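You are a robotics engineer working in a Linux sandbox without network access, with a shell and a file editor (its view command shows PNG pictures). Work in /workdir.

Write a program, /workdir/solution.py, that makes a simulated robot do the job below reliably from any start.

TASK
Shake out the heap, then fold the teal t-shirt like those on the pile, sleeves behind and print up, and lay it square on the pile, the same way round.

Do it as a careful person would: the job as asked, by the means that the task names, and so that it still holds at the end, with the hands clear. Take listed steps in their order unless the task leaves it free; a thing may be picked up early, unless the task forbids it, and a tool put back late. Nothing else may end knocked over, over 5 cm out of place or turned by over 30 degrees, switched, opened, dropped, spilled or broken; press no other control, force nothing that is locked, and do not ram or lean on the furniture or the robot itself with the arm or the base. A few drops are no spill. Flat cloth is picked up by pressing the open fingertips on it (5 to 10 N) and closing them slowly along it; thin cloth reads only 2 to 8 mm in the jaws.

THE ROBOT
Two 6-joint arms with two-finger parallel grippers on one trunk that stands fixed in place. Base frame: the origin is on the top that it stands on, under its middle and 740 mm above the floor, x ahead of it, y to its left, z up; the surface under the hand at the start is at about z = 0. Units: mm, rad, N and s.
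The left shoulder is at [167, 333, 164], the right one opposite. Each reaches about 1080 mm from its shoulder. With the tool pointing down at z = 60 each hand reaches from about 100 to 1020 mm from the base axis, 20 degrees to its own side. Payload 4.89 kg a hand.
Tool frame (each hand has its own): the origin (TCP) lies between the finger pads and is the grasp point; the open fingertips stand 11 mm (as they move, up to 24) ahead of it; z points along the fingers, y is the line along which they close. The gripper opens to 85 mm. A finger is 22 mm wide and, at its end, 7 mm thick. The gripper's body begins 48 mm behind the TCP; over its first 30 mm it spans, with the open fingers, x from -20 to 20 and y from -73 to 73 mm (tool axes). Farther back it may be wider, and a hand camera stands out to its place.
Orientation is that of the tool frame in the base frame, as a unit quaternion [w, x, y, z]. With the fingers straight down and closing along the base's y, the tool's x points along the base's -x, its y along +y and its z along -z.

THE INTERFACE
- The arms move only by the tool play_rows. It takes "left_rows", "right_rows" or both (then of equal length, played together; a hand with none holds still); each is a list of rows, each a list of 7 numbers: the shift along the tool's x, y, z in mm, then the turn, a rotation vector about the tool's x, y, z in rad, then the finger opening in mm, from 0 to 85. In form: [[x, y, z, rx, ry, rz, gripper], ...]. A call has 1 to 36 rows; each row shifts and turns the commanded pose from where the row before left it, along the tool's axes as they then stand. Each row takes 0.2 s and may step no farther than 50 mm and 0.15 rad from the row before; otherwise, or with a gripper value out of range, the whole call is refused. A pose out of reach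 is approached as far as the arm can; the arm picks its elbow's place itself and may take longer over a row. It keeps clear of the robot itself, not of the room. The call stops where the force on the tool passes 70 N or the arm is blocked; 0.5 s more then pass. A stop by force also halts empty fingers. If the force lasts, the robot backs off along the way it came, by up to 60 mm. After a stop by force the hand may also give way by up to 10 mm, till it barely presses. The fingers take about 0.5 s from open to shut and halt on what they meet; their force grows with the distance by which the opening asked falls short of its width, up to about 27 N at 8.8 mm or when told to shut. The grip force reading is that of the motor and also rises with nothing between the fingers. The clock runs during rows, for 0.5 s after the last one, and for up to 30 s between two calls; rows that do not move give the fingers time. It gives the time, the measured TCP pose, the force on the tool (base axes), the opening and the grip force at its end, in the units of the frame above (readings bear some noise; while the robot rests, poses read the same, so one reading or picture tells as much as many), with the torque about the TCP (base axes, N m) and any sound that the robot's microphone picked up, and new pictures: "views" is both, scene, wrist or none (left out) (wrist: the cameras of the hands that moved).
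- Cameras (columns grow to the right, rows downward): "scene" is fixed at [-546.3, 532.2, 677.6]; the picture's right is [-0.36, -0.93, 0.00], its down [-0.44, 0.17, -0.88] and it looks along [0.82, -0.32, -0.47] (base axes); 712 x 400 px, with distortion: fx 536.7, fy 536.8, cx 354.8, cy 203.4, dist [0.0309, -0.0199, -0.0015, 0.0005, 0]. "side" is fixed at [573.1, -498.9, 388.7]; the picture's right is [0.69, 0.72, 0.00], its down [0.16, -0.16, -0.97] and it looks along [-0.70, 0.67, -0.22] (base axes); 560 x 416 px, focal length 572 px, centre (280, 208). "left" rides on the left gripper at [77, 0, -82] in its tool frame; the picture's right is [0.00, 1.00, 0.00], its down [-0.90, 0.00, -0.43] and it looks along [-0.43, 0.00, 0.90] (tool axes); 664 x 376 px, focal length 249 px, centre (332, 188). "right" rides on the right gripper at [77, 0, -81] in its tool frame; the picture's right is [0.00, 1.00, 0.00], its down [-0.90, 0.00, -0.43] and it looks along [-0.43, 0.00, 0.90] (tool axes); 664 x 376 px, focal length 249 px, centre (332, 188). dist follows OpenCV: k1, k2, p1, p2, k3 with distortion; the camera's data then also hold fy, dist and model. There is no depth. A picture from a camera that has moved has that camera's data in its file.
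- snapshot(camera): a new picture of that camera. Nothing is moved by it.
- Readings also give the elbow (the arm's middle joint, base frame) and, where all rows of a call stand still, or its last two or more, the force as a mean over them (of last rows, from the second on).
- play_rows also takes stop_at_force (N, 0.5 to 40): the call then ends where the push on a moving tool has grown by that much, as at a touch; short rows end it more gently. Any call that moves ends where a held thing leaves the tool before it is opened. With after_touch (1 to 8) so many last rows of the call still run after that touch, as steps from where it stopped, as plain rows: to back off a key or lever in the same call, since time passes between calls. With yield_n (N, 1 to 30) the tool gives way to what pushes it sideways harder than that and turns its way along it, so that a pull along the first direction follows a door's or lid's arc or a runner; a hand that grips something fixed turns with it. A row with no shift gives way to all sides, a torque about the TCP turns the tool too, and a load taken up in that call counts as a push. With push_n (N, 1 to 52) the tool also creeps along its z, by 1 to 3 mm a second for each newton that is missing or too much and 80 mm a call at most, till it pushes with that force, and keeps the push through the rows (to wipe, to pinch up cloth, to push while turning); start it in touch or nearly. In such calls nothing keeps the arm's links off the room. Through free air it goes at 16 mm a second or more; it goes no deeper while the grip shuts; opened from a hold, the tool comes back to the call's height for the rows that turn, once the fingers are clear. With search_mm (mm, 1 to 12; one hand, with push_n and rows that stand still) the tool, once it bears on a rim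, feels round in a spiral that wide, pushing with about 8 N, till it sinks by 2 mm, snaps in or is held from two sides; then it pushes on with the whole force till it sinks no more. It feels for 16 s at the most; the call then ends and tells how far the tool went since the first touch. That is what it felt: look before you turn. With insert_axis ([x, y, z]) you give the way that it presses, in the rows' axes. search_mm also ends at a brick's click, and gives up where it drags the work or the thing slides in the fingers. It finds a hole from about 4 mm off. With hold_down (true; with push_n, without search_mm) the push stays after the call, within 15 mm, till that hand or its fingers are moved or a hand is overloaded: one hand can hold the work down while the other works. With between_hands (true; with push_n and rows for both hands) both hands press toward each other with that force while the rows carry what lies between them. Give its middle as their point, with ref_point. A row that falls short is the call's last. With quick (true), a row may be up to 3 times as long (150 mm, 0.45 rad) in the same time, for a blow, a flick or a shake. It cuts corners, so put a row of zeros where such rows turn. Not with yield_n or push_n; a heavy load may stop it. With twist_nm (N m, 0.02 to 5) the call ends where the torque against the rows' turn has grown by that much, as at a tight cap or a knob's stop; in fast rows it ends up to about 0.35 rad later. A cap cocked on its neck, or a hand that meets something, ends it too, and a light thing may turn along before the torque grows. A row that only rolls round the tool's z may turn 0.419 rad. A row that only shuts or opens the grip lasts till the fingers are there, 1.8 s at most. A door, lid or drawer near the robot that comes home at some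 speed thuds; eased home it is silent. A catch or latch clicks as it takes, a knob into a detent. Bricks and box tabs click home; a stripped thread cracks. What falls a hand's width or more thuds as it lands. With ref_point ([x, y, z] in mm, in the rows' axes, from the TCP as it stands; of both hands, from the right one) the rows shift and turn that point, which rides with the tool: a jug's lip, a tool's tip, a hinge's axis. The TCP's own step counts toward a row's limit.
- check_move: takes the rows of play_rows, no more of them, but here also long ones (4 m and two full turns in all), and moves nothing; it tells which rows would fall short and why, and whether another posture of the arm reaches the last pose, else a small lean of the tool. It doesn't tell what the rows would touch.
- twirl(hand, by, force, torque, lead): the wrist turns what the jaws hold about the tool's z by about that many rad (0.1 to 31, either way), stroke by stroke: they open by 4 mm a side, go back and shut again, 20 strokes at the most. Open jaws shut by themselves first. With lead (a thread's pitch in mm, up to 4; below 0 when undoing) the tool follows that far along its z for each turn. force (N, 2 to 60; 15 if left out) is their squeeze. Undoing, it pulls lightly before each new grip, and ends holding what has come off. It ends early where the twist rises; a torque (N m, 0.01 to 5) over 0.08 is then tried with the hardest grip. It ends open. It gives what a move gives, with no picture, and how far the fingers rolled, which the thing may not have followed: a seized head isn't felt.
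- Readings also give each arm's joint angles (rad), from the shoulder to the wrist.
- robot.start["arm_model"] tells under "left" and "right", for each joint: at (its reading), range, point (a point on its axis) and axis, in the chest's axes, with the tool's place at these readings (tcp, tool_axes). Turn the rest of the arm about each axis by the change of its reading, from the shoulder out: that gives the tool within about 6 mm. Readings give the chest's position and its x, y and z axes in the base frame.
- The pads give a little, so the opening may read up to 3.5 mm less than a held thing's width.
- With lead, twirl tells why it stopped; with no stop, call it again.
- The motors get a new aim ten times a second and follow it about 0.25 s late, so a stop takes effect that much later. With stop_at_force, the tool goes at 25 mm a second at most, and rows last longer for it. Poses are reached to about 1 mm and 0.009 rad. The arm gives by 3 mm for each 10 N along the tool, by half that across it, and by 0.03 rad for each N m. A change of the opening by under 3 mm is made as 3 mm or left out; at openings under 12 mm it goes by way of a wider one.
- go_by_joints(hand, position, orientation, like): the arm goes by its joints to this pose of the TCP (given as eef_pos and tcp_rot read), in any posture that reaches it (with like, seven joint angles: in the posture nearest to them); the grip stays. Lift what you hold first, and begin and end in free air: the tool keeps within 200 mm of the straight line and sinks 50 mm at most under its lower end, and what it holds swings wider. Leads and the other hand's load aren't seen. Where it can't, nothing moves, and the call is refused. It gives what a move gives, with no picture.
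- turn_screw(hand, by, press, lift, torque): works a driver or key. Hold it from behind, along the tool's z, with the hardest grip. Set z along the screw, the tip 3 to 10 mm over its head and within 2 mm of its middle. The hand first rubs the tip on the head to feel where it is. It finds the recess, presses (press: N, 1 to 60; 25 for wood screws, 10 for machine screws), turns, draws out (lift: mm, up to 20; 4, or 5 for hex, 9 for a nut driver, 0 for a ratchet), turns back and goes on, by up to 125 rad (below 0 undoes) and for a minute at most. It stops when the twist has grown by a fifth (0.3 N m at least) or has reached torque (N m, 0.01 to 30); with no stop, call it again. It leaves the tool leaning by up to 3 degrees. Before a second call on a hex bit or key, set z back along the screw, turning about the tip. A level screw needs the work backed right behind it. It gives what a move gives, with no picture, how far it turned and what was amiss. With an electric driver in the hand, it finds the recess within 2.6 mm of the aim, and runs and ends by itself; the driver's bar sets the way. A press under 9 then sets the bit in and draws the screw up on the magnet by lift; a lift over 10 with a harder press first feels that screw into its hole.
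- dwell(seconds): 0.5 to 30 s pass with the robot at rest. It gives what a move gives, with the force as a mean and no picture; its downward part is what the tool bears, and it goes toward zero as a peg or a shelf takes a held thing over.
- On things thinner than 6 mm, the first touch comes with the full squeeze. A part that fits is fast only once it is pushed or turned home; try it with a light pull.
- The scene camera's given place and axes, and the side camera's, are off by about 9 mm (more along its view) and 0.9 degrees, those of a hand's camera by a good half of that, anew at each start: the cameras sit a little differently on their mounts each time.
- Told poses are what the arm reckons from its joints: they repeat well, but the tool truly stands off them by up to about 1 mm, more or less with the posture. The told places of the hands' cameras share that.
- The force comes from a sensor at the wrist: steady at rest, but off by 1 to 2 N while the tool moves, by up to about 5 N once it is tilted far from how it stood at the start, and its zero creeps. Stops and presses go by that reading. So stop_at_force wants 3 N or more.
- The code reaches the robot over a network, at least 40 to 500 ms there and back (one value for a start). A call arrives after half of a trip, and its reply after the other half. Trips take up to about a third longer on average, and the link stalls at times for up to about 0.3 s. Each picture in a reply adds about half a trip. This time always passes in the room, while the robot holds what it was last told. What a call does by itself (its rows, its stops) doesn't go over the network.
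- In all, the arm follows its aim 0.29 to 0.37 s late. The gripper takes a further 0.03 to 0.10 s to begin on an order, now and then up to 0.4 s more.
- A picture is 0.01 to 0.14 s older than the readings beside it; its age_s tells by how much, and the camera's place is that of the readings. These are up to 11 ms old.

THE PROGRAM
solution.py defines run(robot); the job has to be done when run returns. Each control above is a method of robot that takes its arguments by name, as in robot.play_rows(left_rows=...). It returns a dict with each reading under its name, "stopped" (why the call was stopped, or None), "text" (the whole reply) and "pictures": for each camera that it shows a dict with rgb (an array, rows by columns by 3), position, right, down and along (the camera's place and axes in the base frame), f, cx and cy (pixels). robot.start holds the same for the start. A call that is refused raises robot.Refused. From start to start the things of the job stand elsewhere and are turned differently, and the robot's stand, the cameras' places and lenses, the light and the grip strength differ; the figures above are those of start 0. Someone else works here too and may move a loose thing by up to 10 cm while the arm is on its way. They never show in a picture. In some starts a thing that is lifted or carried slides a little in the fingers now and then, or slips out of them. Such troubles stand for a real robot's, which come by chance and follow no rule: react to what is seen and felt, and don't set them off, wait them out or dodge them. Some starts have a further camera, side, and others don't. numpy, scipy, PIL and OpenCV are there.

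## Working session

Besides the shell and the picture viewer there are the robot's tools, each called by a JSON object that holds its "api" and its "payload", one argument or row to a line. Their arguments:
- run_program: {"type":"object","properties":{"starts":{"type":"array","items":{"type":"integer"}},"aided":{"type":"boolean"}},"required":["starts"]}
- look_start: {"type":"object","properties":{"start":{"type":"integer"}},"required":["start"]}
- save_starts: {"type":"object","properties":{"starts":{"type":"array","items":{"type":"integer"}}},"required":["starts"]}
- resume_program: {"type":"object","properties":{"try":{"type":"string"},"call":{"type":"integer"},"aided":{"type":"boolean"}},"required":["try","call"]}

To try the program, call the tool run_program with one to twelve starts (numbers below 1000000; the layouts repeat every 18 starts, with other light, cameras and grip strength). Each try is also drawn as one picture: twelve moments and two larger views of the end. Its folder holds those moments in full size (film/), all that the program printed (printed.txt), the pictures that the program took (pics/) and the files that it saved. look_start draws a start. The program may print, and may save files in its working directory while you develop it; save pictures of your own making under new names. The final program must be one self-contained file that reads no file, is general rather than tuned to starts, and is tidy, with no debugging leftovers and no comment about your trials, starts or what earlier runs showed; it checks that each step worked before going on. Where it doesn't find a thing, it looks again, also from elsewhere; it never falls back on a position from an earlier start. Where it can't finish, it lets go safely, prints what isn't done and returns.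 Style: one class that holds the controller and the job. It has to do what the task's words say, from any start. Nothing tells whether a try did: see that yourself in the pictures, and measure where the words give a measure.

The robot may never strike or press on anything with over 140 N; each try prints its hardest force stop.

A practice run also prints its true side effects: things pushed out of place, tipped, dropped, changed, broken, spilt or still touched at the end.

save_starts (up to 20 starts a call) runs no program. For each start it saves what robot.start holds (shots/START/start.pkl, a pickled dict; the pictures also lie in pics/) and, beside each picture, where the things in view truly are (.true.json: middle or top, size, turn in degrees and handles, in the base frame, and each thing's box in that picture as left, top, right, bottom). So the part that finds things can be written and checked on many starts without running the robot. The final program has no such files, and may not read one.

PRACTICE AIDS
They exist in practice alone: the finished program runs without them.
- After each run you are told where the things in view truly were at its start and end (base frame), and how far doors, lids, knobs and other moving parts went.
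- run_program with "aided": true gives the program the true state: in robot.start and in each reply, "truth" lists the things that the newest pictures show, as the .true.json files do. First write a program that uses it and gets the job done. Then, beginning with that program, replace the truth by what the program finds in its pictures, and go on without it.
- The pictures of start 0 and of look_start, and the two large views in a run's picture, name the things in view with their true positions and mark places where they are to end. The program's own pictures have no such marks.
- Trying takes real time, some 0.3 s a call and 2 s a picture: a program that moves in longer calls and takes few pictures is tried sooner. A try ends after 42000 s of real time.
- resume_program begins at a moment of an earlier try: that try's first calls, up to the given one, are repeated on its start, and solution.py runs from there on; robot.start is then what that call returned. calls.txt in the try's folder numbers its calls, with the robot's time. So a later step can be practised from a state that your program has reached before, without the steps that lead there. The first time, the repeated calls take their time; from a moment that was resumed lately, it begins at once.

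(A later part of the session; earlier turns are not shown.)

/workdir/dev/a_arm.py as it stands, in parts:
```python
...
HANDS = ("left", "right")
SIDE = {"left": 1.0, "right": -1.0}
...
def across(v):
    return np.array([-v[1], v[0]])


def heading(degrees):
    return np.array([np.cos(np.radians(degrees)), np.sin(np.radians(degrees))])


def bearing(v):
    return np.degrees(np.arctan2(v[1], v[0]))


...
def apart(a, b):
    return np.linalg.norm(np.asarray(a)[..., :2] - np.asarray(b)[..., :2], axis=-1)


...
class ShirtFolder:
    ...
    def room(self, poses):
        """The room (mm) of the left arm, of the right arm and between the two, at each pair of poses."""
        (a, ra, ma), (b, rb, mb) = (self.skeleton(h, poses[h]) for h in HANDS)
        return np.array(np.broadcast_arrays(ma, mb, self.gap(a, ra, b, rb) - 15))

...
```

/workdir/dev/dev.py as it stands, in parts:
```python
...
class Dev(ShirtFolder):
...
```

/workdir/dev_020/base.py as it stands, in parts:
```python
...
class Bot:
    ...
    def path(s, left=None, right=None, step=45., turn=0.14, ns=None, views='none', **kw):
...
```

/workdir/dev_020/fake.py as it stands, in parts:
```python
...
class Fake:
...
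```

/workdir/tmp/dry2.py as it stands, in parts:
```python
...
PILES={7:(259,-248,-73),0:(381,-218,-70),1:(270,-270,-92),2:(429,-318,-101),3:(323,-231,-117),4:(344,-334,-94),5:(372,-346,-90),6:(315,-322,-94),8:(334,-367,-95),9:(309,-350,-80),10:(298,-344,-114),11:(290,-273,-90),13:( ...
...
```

```bash
cd /workdir; cp -r dev dev_021; cat dev/fake.py tmp/dry2.py tmp/dry3.py tmp/tee3.py; cat dev/looks.py dev/spans.py; ls runs | tail -30
```

```text
"""Kinematic stand-in for the robot: no cloth; replays given pictures."""
import numpy as np, pickle, sys
from scipy.spatial.transform import Rotation as Rot
sys.path.insert(0,'/workdir/dev')
import kin
class Fake:
    class Refused(Exception): pass
    def __init__(s,start=0,looks=None):
        s.start=pickle.load(open(f'/workdir/shots/{start}/start.pkl','rb')); s.st=dict(s.start); s._n=1; s.looks=looks or []; s.t=0
        s.q={h:np.array(s.start[h+'_joint angles'])[kin.IDX] for h in ('left','right')}
    def play_rows(s,left_rows=None,right_rows=None,views='none',quick=False,**kw):
        s._n+=1; st=dict(s.st); st['stopped']=None; st['text']=''
        for h,rows in (('left',left_rows),('right',right_rows)):
            if rows is None: continue
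            assert len(rows)<=36
            w,x,y,z=st[h+'_tcp_rot']; R=Rot.from_quat([x,y,z,w]).as_matrix(); p=np.array(st[h+'_eef_pos'],float)
            for k,r in enumerate(rows):
                assert np.linalg.norm(r[:3])<=(150 if quick else 50) and np.linalg.norm(r[3:6])<=(.45 if quick else .15),(r,quick)
                assert not(quick and 'push_n' in kw)
                p=p+R@r[:3]; R=R@Rot.from_rotvec(r[3:6]).as_matrix()
                s.q[h],e=kin.ik(h,p,R,s.q[h])
                if e>3: print('   IK FAIL',h,p.round(),e)
                if 'stop_at_force' in kw and abs(r[2])<1 and k>=3: break
            x,y,z,w=Rot.from_matrix(R).as_quat(); st[h+'_tcp_rot']=[w,x,y,z]; st[h+'_eef_pos']=p.tolist(); st[h+'_grip_width']=max(rows[-1][6],4.)
            st[h+'_joint angles']=np.insert(s.q[h],2,0).tolist(); n=len(rows)
        s.t+=n*.2+.8; st['time_s']=s.t
        if views!='none' and s.looks:
            L=s.looks.pop(0) if len(s.looks)>1 else s.looks[0]; st['pictures']=L['pictures']; st['truth']=L['truth']
        s.st=st; return st
    def check_move(s,**k): return {}
import sys,os,runpy,pickle,time,json,glob
import numpy as np, cv2
from types import SimpleNamespace as NS
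os.makedirs('/workdir/tmp/start1',exist_ok=True); os.chdir('/workdir/tmp/start1'); sys.path.insert(0,'/workdir/dev')
import fake
open('log.txt','w').close()
src=open('/workdir/solution.py').read()
G={'__name__':'sol'}; exec(compile(src,'solution.py','exec'),G); globals().update({k:v for k,v in G.items() if k not in('__name__','time','os','glob')})
PILES={7:(259,-248,-73),0:(381,-218,-70),1:(270,-270,-92),2:(429,-318,-101),3:(323,-231,-117),4:(344,-334,-94),5:(372,-346,-90),6:(315,-322,-94),8:(334,-367,-95),9:(309,-350,-80),10:(298,-344,-114),11:(290,-273,-90),13:(312,-374,-88),14:(246,-202,-119),15:(449,-352,-74),16:(313,-284,-81),17:(265,-257,-80)}
TUBS={7:(411,600,-5),0:(311,527,12),1:(329,591,-1),2:(394,498,-7),3:(334,581,0),4:(364,486,-1),5:(337,472,9),6:(416,493,9),10:(417,449,10),11:(409,612,0),14:(324,590,10),15:(394,482,23),17:(401,588,-17)}
TEMPL=np.vstack([OUTLINE,OUTLINE[::-1]*[1,-1]])
def poly(J,pts):
    return cv2.fillPoly(np.zeros(GRID_X.shape,np.uint8),[J.index(pts)[:,::-1].astype(np.int32)],1)>0
def mkview(J,top,ang,uv=TEMPL,ink=False):
    d=heading(ang); pts=np.array(top)+uv@np.array([d,across(d)]); m=poly(J,pts)
    k=poly(J,np.array(top)+np.array([(110,-60),(110,60),(225,60),(225,-60)])@np.array([d,across(d)])) if ink else m&False
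    c=np.dstack([0.15+0.8*k,0.5+0*k,0.5+0*k]); return J.describe(m,c)
def setup(s):
    r=fake.Fake(s); J=Dev(r); x,y,a=PILES[s]
    J.pile=NS(centre=np.array([x,y],float),axis=heading(a+90),length=234,width=203,top=62.); J.wall=735 if s in(0,3) else 785
    tx,ty,ta=TUBS.get(s,(380,500,0)); tub=J.filled(J.box(NS(centre=np.array([tx,ty]),axis=heading(ta),length=288,width=218)))
    J.clutter=np.maximum.accumulate(tub|(GRID_Y>600),axis=1); J.free=J.distance(J.clutter|J.filled(J.box(J.pile,6))); J.clutter_top=62
    J.choose_site(); return r,J
def step(J,r,name,f):
    t=time.process_time(); t0=r.t; J.ran=0; J.info=''
    J.play({h:[J.vary(J.pose(h),z=max(J.pose(h)[2],160),grip=85)] for h in HANDS},check=False)
    try: J.photograph0({h:(450,J.middle+140*SIDE[h],490,0,-9,0) for h in HANDS})
    except Trouble as e: print('  [look]',e,end='')
    try: res=f(); msg='ok'
    except Trouble as e: msg='FAIL '+str(e); res=None
    print(f' {name}:{(J.info if msg=="ok" else msg) if res is not False else "NO"}'+(f'[{J.ran}]' if J.ran else '')+(f'({time.process_time()-t:.0f}s)' if time.process_time()-t>4 else ''),end='',flush=True); return res
_p=Dev.pinch; _r=Dev.release
def pinch(J,plan,*a,**k):
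    J.info=' '+''.join(h[0] for h in plan.grasps)+'/'.join('%d'%np.linalg.norm(g[LEAN]) for g in plan.grasps.values()); _p(J,plan,*a,**k)
def release(J,w,*a,**k):
    J.info+='>'+'/'.join('%d'%np.linalg.norm(J.pose(h)[LEAN]) for h in HANDS); _r(J,w,*a,**k)
Dev.pinch=pinch; Dev.release=release
def photograph0(self,goals):
    goals = self.ease({h: [[*goals[h], 85.0] if h in goals else self.rest(h)] for h in HANDS})
    self.travel({h: goals[h][0] for h in HANDS})
Dev.photograph0=photograph0

STRIP=np.array([(13,0),(0,56),(22,104),(482,104),(482,-104),(22,-104),(0,-56)],float); HALFV=STRIP.copy(); HALFV[3:5,0]=244
def side_at_site(J,v,sh,side,up=False):
    cuff,corner=(J.corner_near(v,J.landmark(sh,k,side),60) for k in (CUFF,HEM))
    ends_on=-side if up else side
    a,b=(J.landmark(J.site,k,ends_on) for k in (CUFF,HEM)); go=ends_on*across(unit(b-a)); end=(a+b)/2-12*go
    return J.lay_out(v,[cuff,corner][::ends_on],end,go,515,taut=False,sided=True)
def suite(J,r,what):
    a=bearing(J.site.down); sh=J.site; v=mkview(J,sh.top,a)
    if 's' in what:
        for side in (1,-1): step(J,r,'lay%+d'%side,lambda:side_at_site(J,v,sh,side))
    if 'u' in what:
        for side in (1,-1): step(J,r,'flip%+d'%side,lambda:side_at_site(J,v,sh,side,True))
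    if 't' in what:
        t=NS(top=np.array([min(J.wall-65,680)+125,J.middle]),down=heading(180)); vt=mkview(J,t.top,180,np.vstack([OUTLINE[4:],OUTLINE[:3:-1]*[1,-1]]))
        for up in (0,1):
            for side in (1,-1): step(J,r,'T%d%+d'%(up,side),lambda:side_at_site(J,vt,t,side,up))
    if 'f' in what:
        for side in (1,-1): step(J,r,'fold%+d'%side,lambda:J.fold_side(v,sh,side))
    if 'b' in what: step(J,r,'half',lambda:J.fold_half(mkview(J,sh.top,a,STRIP),sh))
    if 'p' in what:
        step(J,r,'pile',lambda:J.put_on_pile(mkview(J,sh.top,a,HALFV),sh))
if __name__=='__main__':
  for s in map(int,sys.argv[2].split(',')) if len(sys.argv)>2 else sorted(PILES):
    r,J=setup(s)
    if len(sys.argv)>3: x,y,a=eval(sys.argv[3]); J.site=NS(top=np.array([x,y],float),down=heading(a))
    print('\ns',s,'site',J.site.top,round(bearing(J.site.down)),'mid',J.middle,end=''); suite(J,r,sys.argv[1])
  print()
import sys; A=sys.argv[1:]; sys.argv=['x']; sys.path.insert(0,'/workdir/tmp')
from dry2 import *
TEE=np.array([(122,274),(205,222),(199,178),(484,173),(484,-173),(199,-178),(205,-222),(122,-274)],float)
def tee(J,end,go,uv=TEE):
    sh=NS(top=np.array(end)+122*np.array(go),down=-np.array(go)); v=mkview(J,sh.top,bearing(sh.down),uv); return v,sh,J.find_cuffs(v,sh)
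Dev.stretch=lambda J,line:550
_lo=Dev.lay_out
def lay_out(J,v,c,end=None,go=(1,0),*a,**k):
    ok=_lo(J,v,c,end,go,*a,**k)
    if ok: J.info+=' go%d'%bearing(go); J.lastlay=(end,np.array(go))
    return ok
Dev.lay_out=lay_out
def lay(J,r,name,src,flip,up,uv=TEE):
    v,sh,c=tee(J,*src,uv); J.lastlay=None
    step(J,r,name,lambda:J.lay_by_cuffs(v,c,flip,up)); return J.lastlay
def unf(J,r,src):
    v,sh,c=tee(J,*src); fl=NS(crease={s:J.world(sh,(122,90*s)) for s in (1,-1)},edges={s:J.world(sh,(220,90*s)) for s in (1,-1)})
    step(J,r,'unfold',lambda:J.unfold(fl))
if __name__=='__main__':
  for s in map(int,A[1].split(',')):
    r,J=setup(s); sh=J.site; print('\ns',s,'site',J.site.top,round(bearing(J.site.down)),'free',*[round(float(J.lookup(J.free,J.landmark(sh,CUFF,k)))) for k in (1,-1)],end='')
    far=(np.array([min(J.wall-65,680),J.middle]),heading(0))
    if 'k' in A[0]: site=lay(J,r,'AK',far,True,True); site and unf(J,r,site)
    if 'a' in A[0]: a=lay(J,r,'AF',far,False,True); a and unf(J,r,a); a and lay(J,r,'>site',a,True,True,TEMPL)
    if 'c' in A[0]:
        c=lay(J,r,'BK',far,False,False); c and lay(J,r,'>site',c,True,True)
        c=lay(J,r,'BF',far,True,False); c and unf(J,r,c); c and lay(J,r,'>site',c,True,True,TEMPL)
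    suite(J,r,A[0])
  print()
import sys; sys.argv=['x']; sys.path.insert(0,'/workdir/tmp')
exec(open('/workdir/tmp/dry2.py').read().split("if __name__")[0])
sys.path.insert(0,'/workdir/dev'); import looks
def loadview(J,f):
    d=pickle.load(open(f,'rb')); J.restore(f)
    pics=[NS(rgb=c['rgb'],place=c['position'],axes=np.column_stack([c['right'],c['down'],c['along']]),f=c['f'],centre=np.array([c['cx'],c['cy']])) for c in d['pics']]
    plan=J.merge(pics,skip_pile=True); return d,J.describe(J.blobs(plan.cloth)[0],plan.colour)
if __name__=='__main__':
  r,J=setup(5); ims=[]
  L='1:04 10:06 10:08 11:06 11:09 2:04 2:07 3:04 3:06 3:09 4:03 4:06 5:06 6:08 7:06 9:07 5:03 7:03 4:07 5:07'.split()
  for k in L:
    s,n=k.split(':'); d,v=loadview(J,f'/workdir/runs/015_start{s}/look{n}.pkl'); h=ShirtFolder.find_hem(J,v)
    fl=J.find_flap(v,h); cu=J.find_cuffs(v,h)
    print(k,'up',J.print_up(v,h),len(v.ink),fl and (np.round(fl.contrasts,2),fl.on_top),[J.local(h,c.point).round().tolist() for c in cu.values()])
    U,V=np.meshgrid(np.arange(90,340,1.0),np.arange(-230,230,1.0),indexing='ij'); P=J.world(h,np.stack([U,V],-1))
    t=cv2.cvtColor(np.clip(170+J.lookup(v.shade,P)*420,0,255).astype(np.uint8),cv2.COLOR_GRAY2RGB)
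    for p in list(fl.edges.values())+list(fl.crease.values()) if fl else []:
        q=J.local(h,p); cv2.circle(t,(int(230+q[1]),int(q[0]-90)),2,(255,0,0),-1)
    cv2.putText(t,k,(2,240),0,0.5,(255,0,0),1); ims.append(t)
  looks.montage(ims,4,'/workdir/tmp/a.png')
"""usage: looks.py out cols res rundir[:k,k] ...   montage of merged plan views of the dumped looks"""
import sys, glob, pickle, numpy as np, cv2, os
sys.path.insert(0,'/workdir/dev')
import viz
def merged(pics,res,xr=(100,790),yr=(-330,520),z=2):
    xs=np.arange(xr[1],xr[0],-res); ys=np.arange(yr[1],yr[0],-res)
    X,Y=np.meshgrid(xs,ys,indexing='ij'); P=np.stack([X,Y,np.full_like(X,z)],-1)
    best=np.full(X.shape,1e9); out=np.zeros(X.shape+(3,),np.float32)
    for c in pics:
        d=P-c['position']; dep=np.maximum(d@c['along'],1); u=d@c['right']/dep; v=d@c['down']/dep
        col=c['cx']+c['f']*u-.5; row=c['cy']+c['f']*v-.5
        H,W=c['rgb'].shape[:2]
        valid=(col>0)&(col<W-1)&(row>0)&(row<H-1)&((v<0.13)|((np.abs(u)<0.27)&(v<0.62))|(v<0.13+0.62*(np.abs(u)-0.62)))
        im=cv2.remap(c['rgb'].astype('f4'),col.astype('f4'),row.astype('f4'),cv2.INTER_CUBIC)
        s=im[valid&(X>150)&(X<720)][::5]; g=s[np.ptp(s,axis=1)<0.3*s.max(1)]; im=im/np.median(g if len(g)>100 else s,axis=0)*170
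        cost=np.where(valid,np.linalg.norm(d,axis=-1),1e8); m=cost<best; out[m]=im[m]; best=np.minimum(best,cost)
    out[best>=1e8]*=0.3
    return (255*(out.clip(0,255)/255)**0.7).astype(np.uint8),(lambda p:(int((yr[1]-p[1])/res),int((xr[1]-p[0])/res)))
def tile(f,res,**k):
    d=pickle.load(open(f,'rb')); im,px=merged(d['pics'],res,**k); im=im.copy()
    for t in d.get('truth') or []:
        if t['name']=='teal t-shirt':
            for i,c in enumerate(t['own_corners']): cv2.circle(im,px(c),3,(255,0,0) if i<2 else (0,0,255),1)
            cv2.circle(im,px(t['neck']),3,(255,0,255),1)
    for p in d.get('marks',[]): cv2.drawMarker(im,px(p),(255,255,0),cv2.MARKER_CROSS,7)
    for l in d.get('lines',[]): cv2.polylines(im,[np.array([px(p) for p in l])],True,(255,255,0),1)
    cv2.putText(im,f.split('/')[-2][4:].replace('start','s')+':'+f[-6:-4]+' #%d'%d['call']+' '+d.get('label',''),(2,12),0,0.42,(0,0,0),1)
    return im
def montage(ims,cols,out):
    H=max(i.shape[0] for i in ims);W=max(i.shape[1] for i in ims); rows=-(-len(ims)//cols); M=np.zeros((rows*(H+2),cols*(W+2),3),np.uint8)
    for k,i in enumerate(ims): M[k//cols*(H+2):k//cols*(H+2)+i.shape[0],k%cols*(W+2):k%cols*(W+2)+i.shape[1]]=i
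    viz.save(out,M)
if __name__=='__main__':
    out,cols,res=sys.argv[1],int(sys.argv[2]),float(sys.argv[3]); ims=[]
    kw={}
    if os.environ.get('XR'): kw['xr']=eval(os.environ['XR'])
    if os.environ.get('YR'): kw['yr']=eval(os.environ['YR'])
    for a in sys.argv[4:]:
        r,_,ks=a.partition(':'); fs=sorted(glob.glob(r+'/look*.pkl'))
        if ks: fs=[fs[int(k)-1] if int(k)>0 else fs[int(k)] for k in ks.split(',') if abs(int(k))<=len(fs)]
        ims+=[tile(f,res,**kw) for f in fs]
        if os.environ.get('PAD'): ims+=[np.zeros((2,2,3),np.uint8)]*(-len(fs)%cols)
    montage(ims,cols,out)
import sys,glob,re,numpy as np
for d in sorted(glob.glob(f'/workdir/runs/{sys.argv[1]}_start*'),key=lambda d:int(d.split('start')[1])):
    T=None; out=[]; act=''; info=''; L=open(d+'/log.txt').read().split('\n'); cur=None
    for l in L:
        if l.startswith('   T'): T=np.array(eval(l.split()[1]))
        elif l.startswith('sleeves'): info='S'+'/'.join(re.findall(r'float64\(0\.(\d+)',l)) if 'float' in l else ''
        elif l.startswith('hem ('): info+='H'+l[5:].split(',')[0]
        elif l.startswith('>>'): act=l[3:].replace('lay_by_','')[:5]
        elif l.startswith('PINCH') and T is not None and act in('cuffs','diago','open_','draw_'):
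            P=[np.array(eval(x))[:2] for x in re.findall(r'\[[^\]]*\]',l)]; k=[np.linalg.norm(T[:,:2]-p,axis=1) for p in P]
            cur=f"{info} {act[:4]}("+','.join(('hHcC'[x.argmin()]+'%d'%x.min()) for x in k); out.append(cur)
        elif l.startswith('PINCH'): out.append(act[:4]); cur=None
        elif l.startswith('#') and cur:
            m=re.findall(r'[lr]:\[([^\]]*)\]',l); a,b=[np.array(eval(x)) for x in m]
            if 495<a[2]<520 and 495<b[2]<520: out[-1]=cur+')%d'%np.linalg.norm(a[:2]-b[:2])
        elif l.startswith('TROUBLE'): out.append('!')
    print(d.split('start')[1]+':',' | '.join(out))
014_start4
015_start0
015_start1
015_start10
015_start11
015_start2
015_start3
015_start4
015_start5
015_start6
015_start7
015_start8
015_start9
016_start2
017_start2
018_start2
019_start2
020_start2
021_start12
021_start13
021_start14
021_start15
021_start16
021_start17
021_start18
021_start19
021_start21
021_start22
021_start28
021_start43
```

```bash
cd /workdir; python3 dev/spans.py 021; grep -h "^pile" runs/021_start*/log.txt | head -40
```

```text
12:  draw(c75 |  open(c5,h21)559 | S86 cuff(C14,c6)500 | H17 cuff(c9,C12)540 | unfo | fold | fold | fold | put_
13:  draw(c76 |  open(c109,h11)490 |  open(h17,C6)414 | S82H23 cuff(C5,c7)558 | unfo | H26 cuff(c5,C7)556 | unfo | fold | fold | fold | put_ | ! | H13 draw(c11 |  open(H42,c91)488 |  open(h72,C9)433 | !
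14:  draw(c74 |  open(c111,h22)503 |  open(h19,C13)411 | S8H14 cuff(C11,c9)538 | unfo | H15 cuff(c4,C14)541 | unfo | fold | fold | fold | put_
15:  draw(C33 |  open(C23,H11)473 | S86 cuff(C8,c16)495 | unfo | H11 cuff(c14,C12)518 | unfo | fold | fold | fold | put_
16:  draw(C34 |  open(C56,H11)468 | S87 cuff(C60,c15)507 | S72H11 cuff(H19,C71)489 |  open(H11,c17)413 | S75H17 cuff(c13,C15)555 | unfo | fold | ! | ! | ! | ! | H15 draw(H160 | ! | H15 draw(H237 | ! | H15 draw(H95 | ! | S73 cuff(C139,c13)379 | H16 diag(c26,h45)520 | !
17:  draw(C40 |  open(C36,H10)447 |  open(C43,h22)306 | H23 diag(h19,c58)484 | S82 cuff(c75,C16)393 | H20 diag(C11,H17)591 | S84 cuff(c14,C40)498 | H8 cuff(C30,c15)499 |  open(c8,H20)408 | !
18:  draw(C32 |  open(c12,C30)474 | H19 diag(C51,H19)495 | S72 cuff(C57,c9)487 | H6 diag(c7,h10)604 | S84 cuff(C15,c39)511 | unfo | S85H13 cuff(c9,C11)502 | unfo | ! |  open(C11,h22)397 | !
19:  draw(C40 |  open(C28,H12)455 | S88 cuff(C24,c15)479 |  open(c15,H10)397 | H14 diag(C11,H13)595 | S84 cuff(c14,C9)551 | H15 cuff(C16,c13)539 | H12 cuff(c12,C8)563 | unfo | fold | fold | fold | put_ | ! | !
21:  draw(h11 |  open(H14,h41)305 | S85 cuff(C170,c13)472 | H14 diag(c13,h8 | ! | H14 diag(c13,h10)581 | ! |  draw(c38 |  open(h21,c43)527 | S88 cuff(C14,c44)489 | unfo | S79H14 cuff(c50,C16)486 | unfo | S71H14 cuff(C23,c7)513 | H17 cuff(C18,c10)538 | !
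22:  draw(C33 |  open(C34,c13)458 |  open(c9,H15)409 | S85H11 cuff(C11,c30)511 | unfo | S74H28 diag(C15,H18)595 | S79 cuff(C14,c12)540 | unfo | S71H11 cuff(c7,C13)552 | unfo | fold | ! | ! | ! | !
28:  draw(C32 |  open(H15,C22)468 | S9 cuff(C38,c14)498 | H15 cuff(c13,C62)512 | ! |  draw(c65 |  open(c177,h26)353 |  open(h17,c114)549 |  open(c116,h35)545 |  open(h54,c127)525 |  open(c116,C16)408 | !
43:  draw(c82 |  open(c125,h22)480 |  open(C17,h8)409 | S86 cuff(C19,c7)546 | unfo | H10 cuff(c10,C16)546 | unfo | fold | fold | fold | put_ | !
pile [375.0, -333.0] -0.0 228.9 200.0 58.8 wall 780.0 site [200.0, 110.0] -8.0 middle 83.0
pile [314.3, -375.3] 2.6 229.3 202.7 61.3 wall 784.0 site [210.0, 60.0] -4.0 middle 64.7
pile [290.0, -383.0] 0.0 230.9 204.1 60.9 wall 784.0 site [210.0, 50.0] 0.0 middle 59.0
pile [246.1, -205.8] -28.7 228.4 202.7 58.3 wall 780.0 site [190.0, 290.0] -32.0 middle 192.2
pile [452.9, -352.7] 16.5 229.2 201.8 60.9 wall 784.0 site [200.0, 60.0] -12.0 middle 51.3
pile [315.7, -286.5] 11.3 230.5 201.4 61.1 wall 782.0 site [170.0, 170.0] -32.0 middle 99.5
pile [266.8, -259.5] 9.2 226.9 199.8 62.7 wall 780.0 site [180.0, 200.0] -16.0 middle 144.5
pile [266.6, -259.5] 10.4 228.2 200.3 60.9 wall 780.0 site [180.0, 200.0] -16.0 middle 144.5
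pile [266.3, -259.4] 10.7 228.4 200.4 60.8 wall 780.0 site [170.0, 200.0] -16.0 middle 146.6
pile [266.6, -260.2] 10.4 228.7 200.8 60.0 wall 780.0 site [180.0, 200.0] -16.0 middle 143.8
pile [266.5, -259.7] 11.3 229.3 201.0 59.8 wall 780.0 site [170.0, 200.0] -16.0 middle 146.3
pile [266.4, -260.0] 10.4 228.5 200.6 60.3 wall 780.0 site [180.0, 200.0] -16.0 middle 144.0
pile [266.2, -260.0] 9.5 227.4 200.0 61.4 wall 780.0 site [180.0, 200.0] -16.0 middle 144.0
pile [266.5, -260.0] 10.2 228.3 200.4 60.2 wall 780.0 site [180.0, 200.0] -16.0 middle 144.0
pile [266.4, -260.0] 10.2 228.6 200.5 60.1 wall 780.0 site [180.0, 200.0] -16.0 middle 144.0
pile [266.7, -260.3] 10.2 228.0 200.3 60.7 wall 780.0 site [180.0, 200.0] -16.0 middle 143.7
pile [383.4, -218.6] 20.6 227.6 200.3 60.2 wall 730.0 site [180.0, 200.0] -28.0 middle 145.4
pile [273.0, -273.0] 0.0 228.9 200.0 65.9 wall 786.0 site [180.0, 180.0] -16.0 middle 145.0
pile [273.0, -273.0] 0.0 228.9 200.0 63.5 wall 786.0 site [180.0, 180.0] -16.0 middle 145.0
pile [273.7, -273.0] -2.2 226.4 197.8 68.4 wall 786.0 site [180.0, 180.0] -16.0 middle 147.0
pile [274.0, -273.0] 0.0 230.9 200.0 63.4 wall 786.0 site [180.0, 180.0] -16.0 middle 145.0
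pile [274.0, -273.0] -0.0 230.9 200.0 63.8 wall 786.0 site [180.0, 180.0] -16.0 middle 145.0
pile [274.0, -273.0] -0.0 230.9 200.0 64.4 wall 786.0 site [180.0, 180.0] -16.0 middle 145.0
pile [274.0, -272.0] 0.0 230.9 202.1 62.3 wall 786.0 site [180.0, 180.0] -16.0 middle 148.0
pile [274.0, -273.0] -0.0 230.9 200.0 63.3 wall 786.0 site [180.0, 180.0] -16.0 middle 145.0
pile [273.3, -273.7] -1.4 229.3 200.5 63.3 wall 786.0 site [180.0, 180.0] -16.0 middle 146.3
pile [274.0, -273.0] -0.0 230.9 200.0 62.1 wall 786.0 site [180.0, 180.0] -16.0 middle 145.0
pile [273.5, -273.6] -3.1 228.3 199.9 64.5 wall 786.0 site [180.0, 180.0] -16.0 middle 146.4
pile [274.0, -275.0] 0.0 230.9 200.0 62.7 wall 786.0 site [180.0, 180.0] -16.0 middle 147.0
pile [273.9, -275.0] -0.0 230.8 200.0 61.5 wall 786.0 site [180.0, 180.0] -16.0 middle 147.0
pile [273.4, -275.0] 0.0 229.8 200.0 62.3 wall 786.0 site [180.0, 180.0] -16.0 middle 147.0
pile [267.7, -275.1] -2.6 237.4 220.7 86.5 wall 786.0 site [180.0, 190.0] -16.0 middle 150.9
pile [322.6, -232.8] -26.6 228.7 203.8 58.4 wall 730.0 site [130.0, 240.0] -28.0 middle 179.2
pile [344.9, -337.1] -3.8 231.0 203.5 59.0 wall 782.0 site [180.0, 140.0] -28.0 middle 74.9
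pile [297.5, -346.7] -23.6 229.7 201.8 57.7 wall 780.0 site [160.0, 140.0] -32.0 middle 51.3
pile [262.1, -250.3] 18.4 229.6 200.2 62.3 wall 784.0 site [180.0, 220.0] -20.0 middle 179.7
pile [261.4, -250.8] 18.9 229.9 200.2 62.0 wall 784.0 site [180.0, 220.0] -20.0 middle 179.2
pile [261.5, -250.5] 18.4 229.5 200.2 62.6 wall 784.0 site [180.0, 220.0] -20.0 middle 179.5
pile [261.5, -250.5] 18.4 229.5 200.2 61.7 wall 784.0 site [180.0, 220.0] -20.0 middle 179.5
pile [262.1, -249.8] 16.1 228.0 199.5 63.1 wall 784.0 site [180.0, 220.0] -20.0 middle 180.2
```

```bash
cd /workdir; cat dev/x4.py dev/x3.py; ls runs/020_start2 runs/019_start2 runs/021_start19; cat dev/close.py; grep -n "END\|placing" runs/02[01]_start*/log.txt runs/019*/log.txt | cut -c1-330
```

```text
ROUNDS=9; WIPE=16; END_LEAN=20
def closeup(J,tag):
    p=J.pile; J.last=[]
    e=p.centre-95*p.axis+(p.width/2)*across(p.axis)
    pics=J.photograph({"right": (p.centre[X] + 40, p.centre[Y]-10, 250, 0, -14, 0),"left": (e[X] + 80, e[Y] + 110, 70, -10, 0, -42)})
    for h,q in pics.items(): cv2.imwrite(f'{tag}_{h}.png',q.rgb[...,::-1])
    t=J.truth(); P=SimpleNamespace(top=p.centre,down=p.axis)
    log('END',tag,'top',t['top_z'],'corners',J.local(P,np.array(t['corners'])[:,:2]),[c[2] for c in t['corners']],'hem',J.local(P,np.array(t['own_corners'])[:2,:2]),'neck',J.local(P,np.array(t['neck'][:2])),t['neck'][2])
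def stroke(J,u0,u1,z0,z1,v=52,grip=45):
    p=J.pile; yaw=bearing(p.axis)
    at=lambda h,u,z:np.array([*(p.centre+u*p.axis+SIDE[h]*v*across(p.axis)),p.top+z-J.retreat(grip),yaw-(90 if 0 else 0),0,-14*SIDE[h],grip])
    for h in HANDS:
        o=[k for k in HANDS if k!=h][0]
        tr=J.ease({h:[at(h,u0,60),at(h,u0,z0),at(h,u1,z1),at(h,u1,60)]},{o:J.rest(o)})
        J.travel({h:tr[h][0],o:J.rest(o)}); J.play({h:tr[h][1:]},step=14,turn=8,check=False)
def run(robot):
    J=Dev(robot); J.restore('/workdir/runs/018_start2/look11.pkl'); J.story=[]; J.grip={h:0. for h in HANDS}
    try:
        p=J.pile; go=-p.axis; now=J.poses()
        ends={'left':np.array([365.8,-227.1,100,-97.6,22.3,-0.8,0]),'right':np.array([339.3,-386,100,80,12.5,-6.3,0])}
        run=214; tail=45; low=184
        st=[(run,low)]+[(run+(tail-run)*k,low+(0.45*tail-low)*k) for k in (0.3,0.65,1)]+[(0,0)]
        tr={h:[np.array([*(ends[h][:2]-go*b),ends[h][Z]+u,*(now[h][TURNS]+(ends[h][TURNS]-now[h][TURNS])*(1-b/run)),0]) for b,u in st] for h in HANDS}
        J.play(tr,step=42,turn=12,check=False)
        now=J.poses()
        J.play({h:[J.vary(now[h],(*go*d,z),grip=J.width(h)+22) for d,z in ((8,2),(16,0),(26,-2),(34,4),(38,40))] for h in HANDS},step=45,turn=8,check=False)
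        closeup(J,'a'); stroke(J,-84,-112,13,12); closeup(J,'b')
    except Trouble as e: print('TROUBLE',e); log('TROUBLE',str(e))
    except Exception: log(traceback.format_exc()); print('CRASH')
UNFOLD_PULL=15; UNFOLD_DROP=10; UNFOLD_LEAN=20
ROUNDS=9; WIPE=16; END_LEAN=20; HELD_END=1; PILE_DEPTH=36; PILE_LEAN=20; PILE_WIPE=22; HEM_AIM=-6; CREASE=97
def endlook(J):
    p=J.pile; J.last=[]
    J.photograph({"right": (p.centre[X] + 90, p.centre[Y], 330, 0, -18, 0),"left": (p.centre[X] + 115, p.centre[Y] + 330, 330, 0, -18, -20)}); J.dump('end',lines=[J.box(p)])
    t=J.truth(); P=SimpleNamespace(top=p.centre,down=p.axis); log('END',t, 'neck',J.local(P,np.array(t['neck'][:2])))
def run(robot):
    J=Dev(robot); J.restore('/workdir/runs/017_start2/look09.pkl'); J.story=[]; J.grip={h:28. for h in HANDS}
    shirt=SimpleNamespace(top=np.array([114.0,141.1]),down=heading(-16.1))
    try:
        view=J.look(); J.misfit(view,shirt,left=104,right=104); J.fold_half(view,shirt); view=J.look(); J.misfit(view,shirt,left=104,right=104,length=242)
        J.measure_pile(J.pile.centre); J.put_on_pile(view,shirt,HELD_END); endlook(J)
    except Trouble as e: print('TROUBLE',e); log('TROUBLE',str(e))
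    except Exception: log(traceback.format_exc()); print('CRASH')
    print(*J.story)
runs/019_start2:
a_left.png
a_right.png
calls.txt
film.png
log.txt
printed.txt
solution.py

runs/020_start2:
a_left.png
a_right.png
b_left.png
b_right.png
calls.txt
film.png
log.txt
printed.txt
solution.py

runs/021_start19:
calls.txt
film
film.png
log.txt
look01.pkl
look02.pkl
look03.pkl
look04.pkl
look05.pkl
look06.pkl
look07.pkl
look08.pkl
look09.pkl
look10.pkl
look11.pkl
look12.pkl
look13.pkl
pics
printed.txt
solution.py
import cv2,glob,sys,numpy as np
rows=[]
for a in sys.argv[1:]:
    r,_,tags=a.partition(':')
    for t in (tags or 'a'):
        ims=[cv2.imread(f'{r}/{t}_{h}.png') for h in ('left','right')]
        ims=[(255*(i/255.)**0.6).astype(np.uint8) for i in ims]
        rows.append(np.hstack([cv2.resize(ims[0][:330,:480],None,fx=1.7,fy=1.7,interpolation=cv2.INTER_CUBIC),cv2.resize(ims[1][:330,150:510],None,fx=1.7,fy=1.7,interpolation=cv2.INTER_CUBIC)]))
cv2.imwrite('/workdir/tmp/m.png',np.vstack(rows))
runs/020_start2/log.txt:7:END a top 103.0 corners [[112.8, -103.6], [92.2, 116.3], [-114.1, 99.1], [-112.8, -97.9]] [78.0, 74.0, 86.0, 86.0] hem [[97.4, 70.5], [106.7, -70.1]] neck [116.7, 3.8] 61.0
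runs/020_start2/log.txt:18:END b top 100.0 corners [[92.1, -101.2], [77.9, 116.7], [-136.8, 101.1], [-129.7, -99.9]] [73.0, 80.0, 71.0, 69.0] hem [[89.4, 70.0], [97.7, -70.7]] neck [100.2, 4.9] 64.0
runs/021_start12/log.txt:232:placing 24.2 15.0 1.1 [16.8, 0.1]
runs/021_start12/log.txt:236:END a top 97.0 corners [[-111.0, -110.0], [93.0, -104.0], [103.0, 105.0], [-115.0, 102.0]] [71.0, 72.0, 74.0, 74.0] hem [[102.0, 74.0], [88.0, -50.0]] neck [116.0, 23.0] 62.0
runs/021_start13/log.txt:279:placing 25.8 32.7 1.0 [4.9, -20.3]
runs/021_start13/log.txt:286:placing 25.1 33.0 1.0 [4.5, -20.9]
runs/021_start14/log.txt:283:placing 22.3 19.7 1.1 [2.6, -10.1]
runs/021_start14/log.txt:287:END a top 95.0 corners [[112.9, -99.3], [111.6, 117.6], [-115.0, 111.4], [-115.6, -106.5]] [74.0, 62.0, 77.0, 73.0] hem [[121.9, 89.2], [114.6, -67.9]] neck [105.2, -8.6] 67.0
runs/021_start15/log.txt:251:placing 23.9 12.2 1.1 [13.6, -4.4]
runs/021_start15/log.txt:255:END a top 96.0 corners [[-115.5, -107.6], [102.9, -108.4], [105.6, 109.5], [-115.4, 104.7]] [78.0, 86.0, 74.0, 77.0] hem [[105.6, 62.6], [86.2, -61.9]] neck [112.5, 0.2] 63.0
runs/021_start16/log.txt:268:placing -1.1 403.7 1.0 [-1.0, 0.1]
runs/021_start16/log.txt:285:placing 1.9 401.4 1.0 [0.7, -0.1]
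runs/021_start16/log.txt:302:placing 2.5 401.4 1.0 [0.2, -1.7]
runs/021_start43/log.txt:303:placing 22.1 37.0 1.0 [-1.6, 1.6]
runs/019_start2/log.txt:7:END a top 94.0 corners [[118.1, -104.6], [99.8, 113.6], [-108.4, 101.2], [-105.9, -96.6]] [83.0, 78.0, 85.0, 83.0] hem [[106.0, 68.0], [111.2, -72.4]] neck [119.0, 2.2] 58.0
```

```bash
cd /workdir; python3 dev/close.py runs/020_start2:ab runs/021_start15 && echo ok
```

```text
ok
```

View /workdir/tmp/m.png

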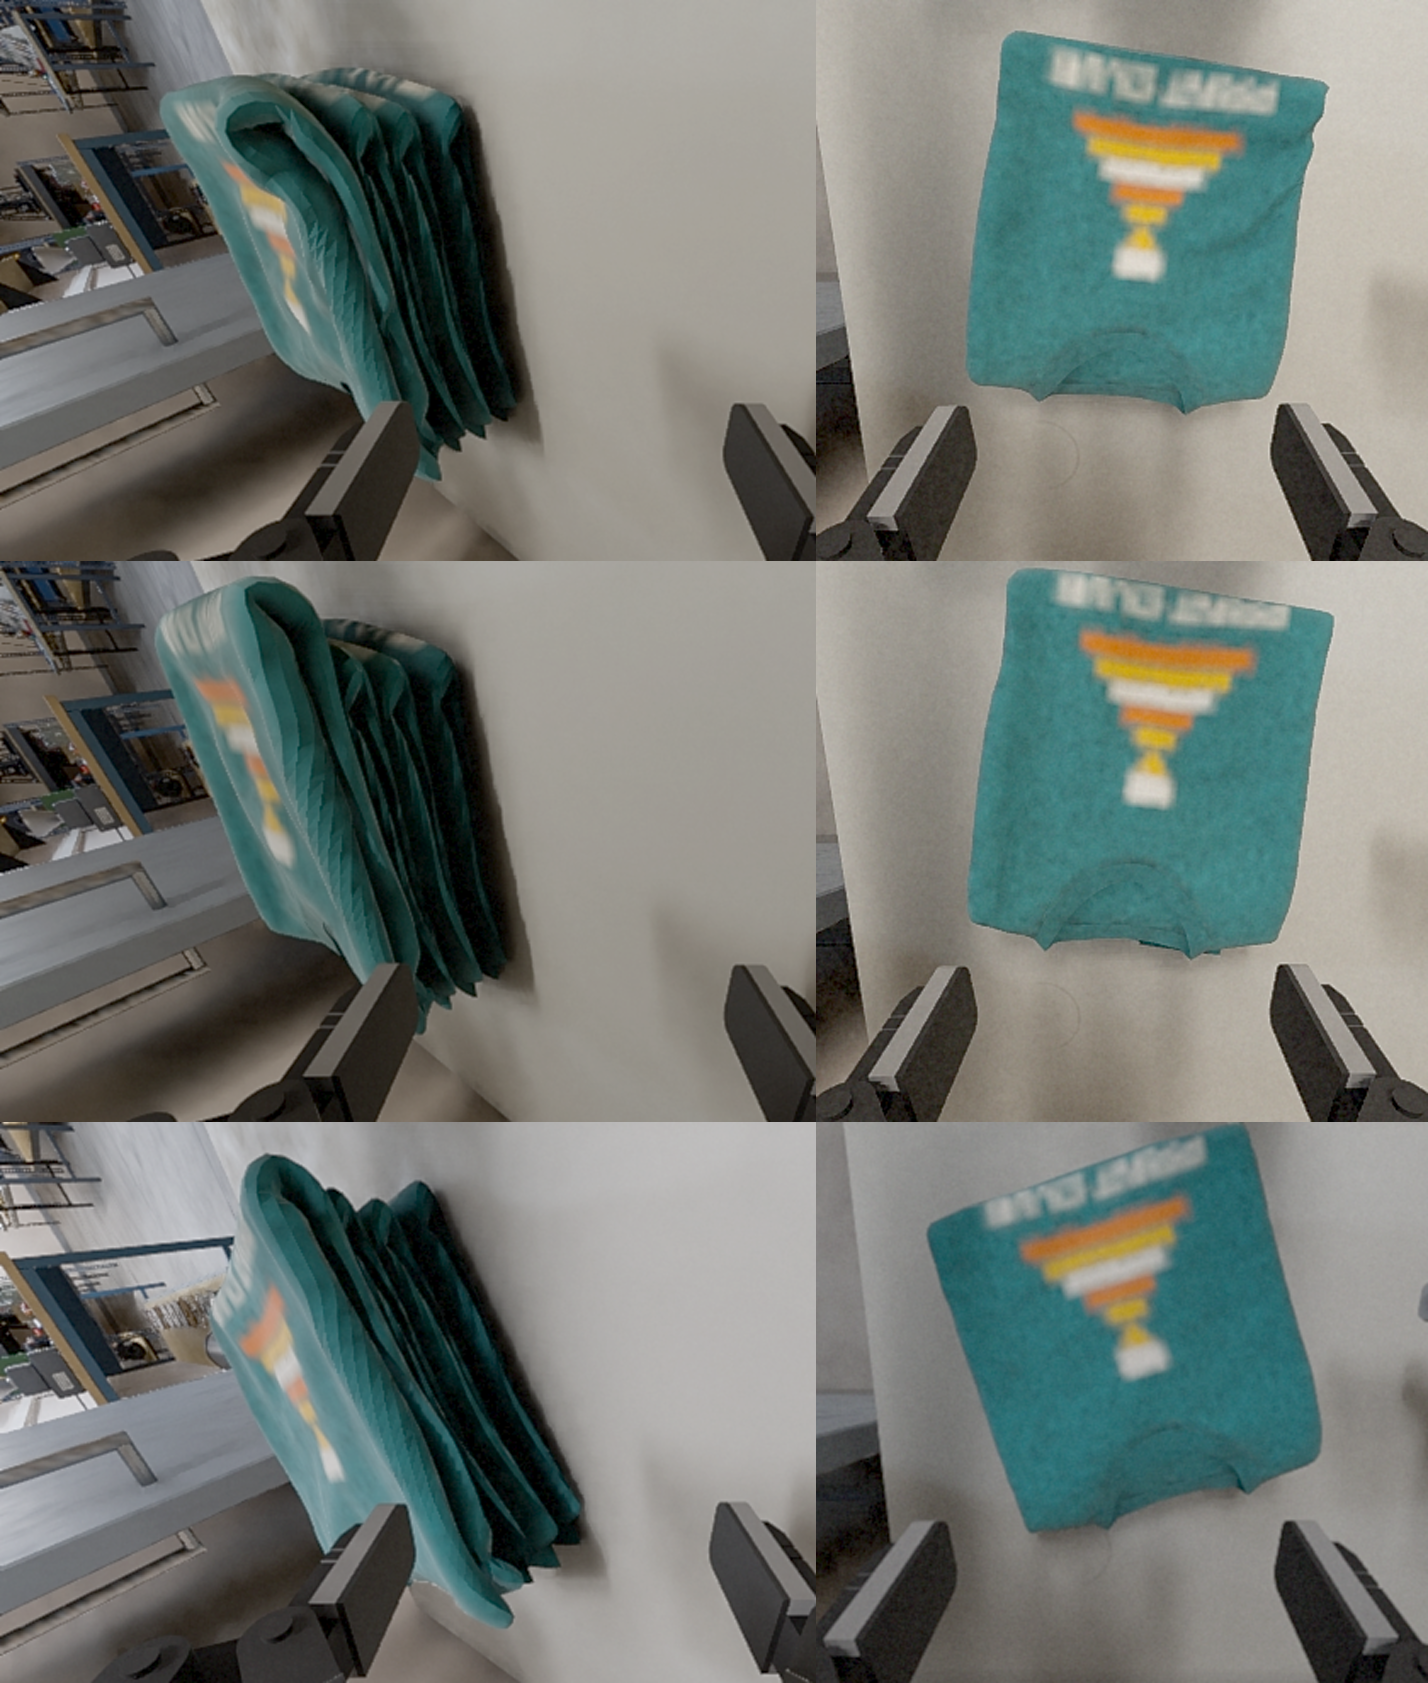

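```bash
cd /workdir; cat > tmp/lean.py <<'E'
import sys; sys.argv=['x']; sys.path.insert(0,'/workdir/tmp')
from dry2 import *
for s in sorted(PILES):
    r=fake.Fake(s); J=Dev(r); x,y,a=PILES[s]; J.wall=780
    ax=heading(a+90); go=-ax; c=np.array([x,y])-95*ax
    out=[]
    for lean in (-20,-10,0,8,15,22,30):
        best=None
        for side in (0,6,12):
            P={h:np.array([*(c+SIDE[h]*79*across(ax)),82,bearing(ax)-90*SIDE[h],*(lean*go-side*SIDE[h]*across(ax)),20]) for h in HANDS}
            m=J.room(P)[:,0]
            if best is None or m.min()>best[0].min()+3: best=m,side
        out.append('%d:%s/%d'%(lean,best[0].round().astype(int).clip(-99,99).tolist(),best[1]))
    print(s,round(apart(P['right'],J.base['right'])),*[o.replace(' ','') for o in out])
E
python3 tmp/lean.py; grep -A22 ">> put_on_pile" runs/021_start15/log.txt | cut -c1-260
```

```text
0 276 -20:[51,-1,-4]/12 -10:[77,22,12]/0 0:[83,67,38]/0 8:[87,99,50]/0 15:[99,99,62]/6 22:[99,99,74]/6 30:[94,94,88]/6
1 135 -20:[9,-95,-53]/0 -10:[41,-85,-36]/0 0:[78,-98,-43]/0 8:[83,-62,-38]/0 15:[78,-43,-33]/0 22:[74,-27,-25]/0 30:[71,-15,-15]/0
2 264 -20:[58,-24,31]/6 -10:[61,16,61]/0 0:[65,59,64]/0 8:[79,80,83]/6 15:[85,93,93]/6 22:[90,99,93]/6 30:[94,94,92]/6
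3 216 -20:[58,-1,65]/0 -10:[69,12,65]/0 0:[80,14,65]/0 8:[87,15,65]/0 15:[93,12,65]/0 22:[87,11,65]/0 30:[85,11,65]/0
4 184 -20:[60,-94,-88]/12 -10:[45,-99,-50]/0 0:[46,-17,-50]/0 8:[67,-23,-29]/12 15:[52,30,-19]/0 22:[55,46,-7]/0 30:[60,58,6]/0
5 217 -20:[29,-99,-99]/0 -10:[53,-63,-56]/12 0:[58,-17,-36]/12 8:[46,46,-18]/0 15:[49,70,-1]/0 22:[55,85,13]/0 30:[64,94,27]/0
6 157 -20:[51,-99,-71]/0 -10:[54,-99,-94]/0 0:[53,-55,-52]/0 8:[63,-41,-44]/6 15:[72,-22,-32]/12 22:[55,15,-29]/0 30:[58,29,-17]/0
7 148 -20:[29,-99,-91]/0 -10:[-6,-89,-80]/12 0:[61,-68,-58]/0 8:[60,-42,-49]/6 15:[67,-26,-40]/12 22:[90,-6,-39]/12 30:[83,25,-32]/0
8 173 -20:[37,-99,-98]/6 -10:[29,-99,-99]/0 0:[52,-56,-57]/12 8:[53,-19,-52]/12 15:[36,23,-51]/0 22:[40,43,-37]/0 30:[48,58,-22]/0
9 171 -20:[15,-99,-79]/0 -10:[32,-99,-99]/6 0:[26,-91,-92]/0 8:[50,-11,-85]/12 15:[36,25,-94]/0 22:[40,52,-74]/0 30:[45,69,-56]/0
10 126 -20:[51,-88,-44]/0 -10:[61,-80,-35]/0 0:[54,-99,-47]/0 8:[49,-78,-33]/0 15:[47,-59,-33]/0 22:[44,-44,-27]/0 30:[45,-31,-18]/0
11 151 -20:[27,-94,-48]/0 -10:[58,-97,-48]/0 0:[82,-69,-37]/0 8:[78,-37,-36]/0 15:[74,-18,-26]/0 22:[72,-3,-15]/0 30:[71,9,-5]/0
13 164 -20:[15,-99,-77]/0 -10:[38,-97,-99]/12 0:[32,-61,-87]/6 8:[44,-5,-76]/12 15:[47,19,-85]/12 22:[31,44,-76]/0 30:[38,60,-58]/0
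14 205 -20:[12,6,65]/0 -10:[34,-11,65]/0 0:[68,-26,65]/0 8:[87,-36,65]/0 15:[93,-40,65]/0 22:[99,-42,65]/0 30:[89,-42,65]/0
15 321 -20:[4,17,-40]/0 -10:[19,58,-5]/0 0:[41,83,22]/6 8:[52,98,44]/6 15:[62,99,62]/6 22:[73,99,73]/6 30:[86,94,81]/6
16 177 -20:[56,-99,-99]/0 -10:[68,-99,-99]/6 0:[76,-39,-46]/6 8:[86,-15,-39]/12 15:[65,25,-35]/0 22:[66,41,-21]/0 30:[69,55,-8]/0
17 143 -20:[19,-99,-61]/0 -10:[40,-99,-85]/0 0:[67,-80,-50]/0 8:[85,-40,-55]/0 15:[96,-32,-42]/6 22:[98,-22,-30]/12 30:[78,12,-26]/0
>> put_on_pile
PINCH ('left', [416, 96, 0, -105, 0, 0, 0]) ('right', [378, -61, 0, 75, 0, 0, 0])
#119 t=215.6 w=3382  l:[436.3,89.1,27.2,-104.6,-10,2.4] F[0.9,-0.6,1.0] M[0.07,0.09,0.0] g43.2 r:[396.2,-67.9,27.1,75.4,-10.3,2.3] F[-0.4,-0.4,0.8] M[0.08,-0.07,-0.02] g43.2
   T [[222,108,5],[201,24,6],[313,70,21],[287,-2,12]] [215,70,2] 0.3 36.0
#120 t=217.4 w=3456  l:[436.6,90.1,3.6,-104.6,-9.9,2.3] F[-0.3,-0.1,4.4] M[0.05,0,0.01] g43.6 r:[397.8,-66.3,3,75.8,-10,2.7] F[-1.5,-0.3,4.7] M[-0.03,-0.02,0.01] g43.6
   T [[222,109,5],[201,24,6],[313,70,21],[288,-2,11]] [215,70,2] 0.3 28.0
#121 t=220.5 w=3626  l:[426.8,92.9,7.1,-104.5,-17.1,4.6] F[0,-1.6,9.7] M[0.04,0.02,0.01] g9.2 r:[388.2,-63.6,6.9,75.4,-17.3,4.7] F[-1.7,1.2,8.6] M[0.03,0.02,-0.04] g7.6
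   T [[227,108,5],[207,21,6],[318,69,21],[292,-3,11]] [219,68,2] 0.3 35.0
#122 t=222.7 w=3728  l:[282.1,129.1,298.5,-104.3,4.2,5.2] F[0.4,-1.5,0.2] M[0.15,0.12,0.02] g8.0 r:[243.1,-27.6,298.8,75.1,4.6,4.9] F[0.2,-0.1,-0.4] M[0.09,0.06,0.0] g7.2
   T [[256,123,95],[235,7,98],[253,87,180],[260,19,163]] [264,59,84] 0.1 323.0
#123 t=225.5 w=3840  l:[376,-65.1,302.8,-90.2,12,5.4] F[0.1,-0.3,-0.3] M[-0.06,0.05,-0.04] g8.0 r:[379.6,-227.7,302.1,90.2,12,5.1] F[0.2,0.3,-0.1] M[0.03,0.06,-0.02] g7.2
   T [[363,-79,99],[370,-197,100],[365,-115,182],[391,-177,166]] [392,-137,88] 0.1 327.0
run 210 of 195
#125 t=227.7 w=3943  l:[556.9,-239.3,302.4,-75.1,19.4,5.6] F[-0.4,-0.9,0.2] M[0.01,-0.03,-0.05] g7.6 r:[602.4,-395.5,301.5,101.2,19,5.9] F[0.1,0.1,0.1] M[0.1,0.1,-0.01] g6.8
   T [[564,-259,99],[600,-371,97],[567,-294,177],[609,-341,168]] [610,-301,88] 0.1 327.0
#126 t=231.8 w=4151  l:[356.4,-299,82.1,-79.4,15.4,-2.2] F[0.7,-0.6,0.8] M[0.09,0.03,-0.01] g7.6 r:[400.4,-454,80.4,99.4,19.4,-2.2] F[0.9,0.9,0.4] M[0,0.07,-0.03] g7.2
   T [[540,-262,67],[565,-381,81],[478,-326,68],[514,-368,85]] [571,-317,50] 0.3 108.0
#127 t=234.1 w=4260  l:[304.5,-313.9,127,-68.1,-4.7,-8.4] F[0.3,-0.6,0.3] M[0.09,0.03,-0.03] g29.6 r:[347.7,-469.4,126.9,93.6,1.6,-8.3] F[-0.1,0.7,0.3] M[-0.1,-0.03,-0.01] g29.2
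   T [[537,-263,67],[553,-388,85],[466,-329,74],[501,-374,84]] [561,-321,63] 0.3 96.0
#129 t=236.5 w=4264  l:[569.8,-23,418.5,-0.2,-18,-14.0] F[-0.1,-0.9,0.7] M[0.14,-0.05,-0.05] g85.2 r:[567.9,-352.9,420.8,0.2,-17.8,0.1] F[-1,0.4,1.1] M[-0.04,-0.19,0.0] g84.8
   T [[537,-263,67],[553,-388,85],[466,-329,74],[501,-374,84]] [561,-321,63] 0.3 96.0
dump 11 end
placing 23.9 12.2 1.1 [13.6, -4.4]
```

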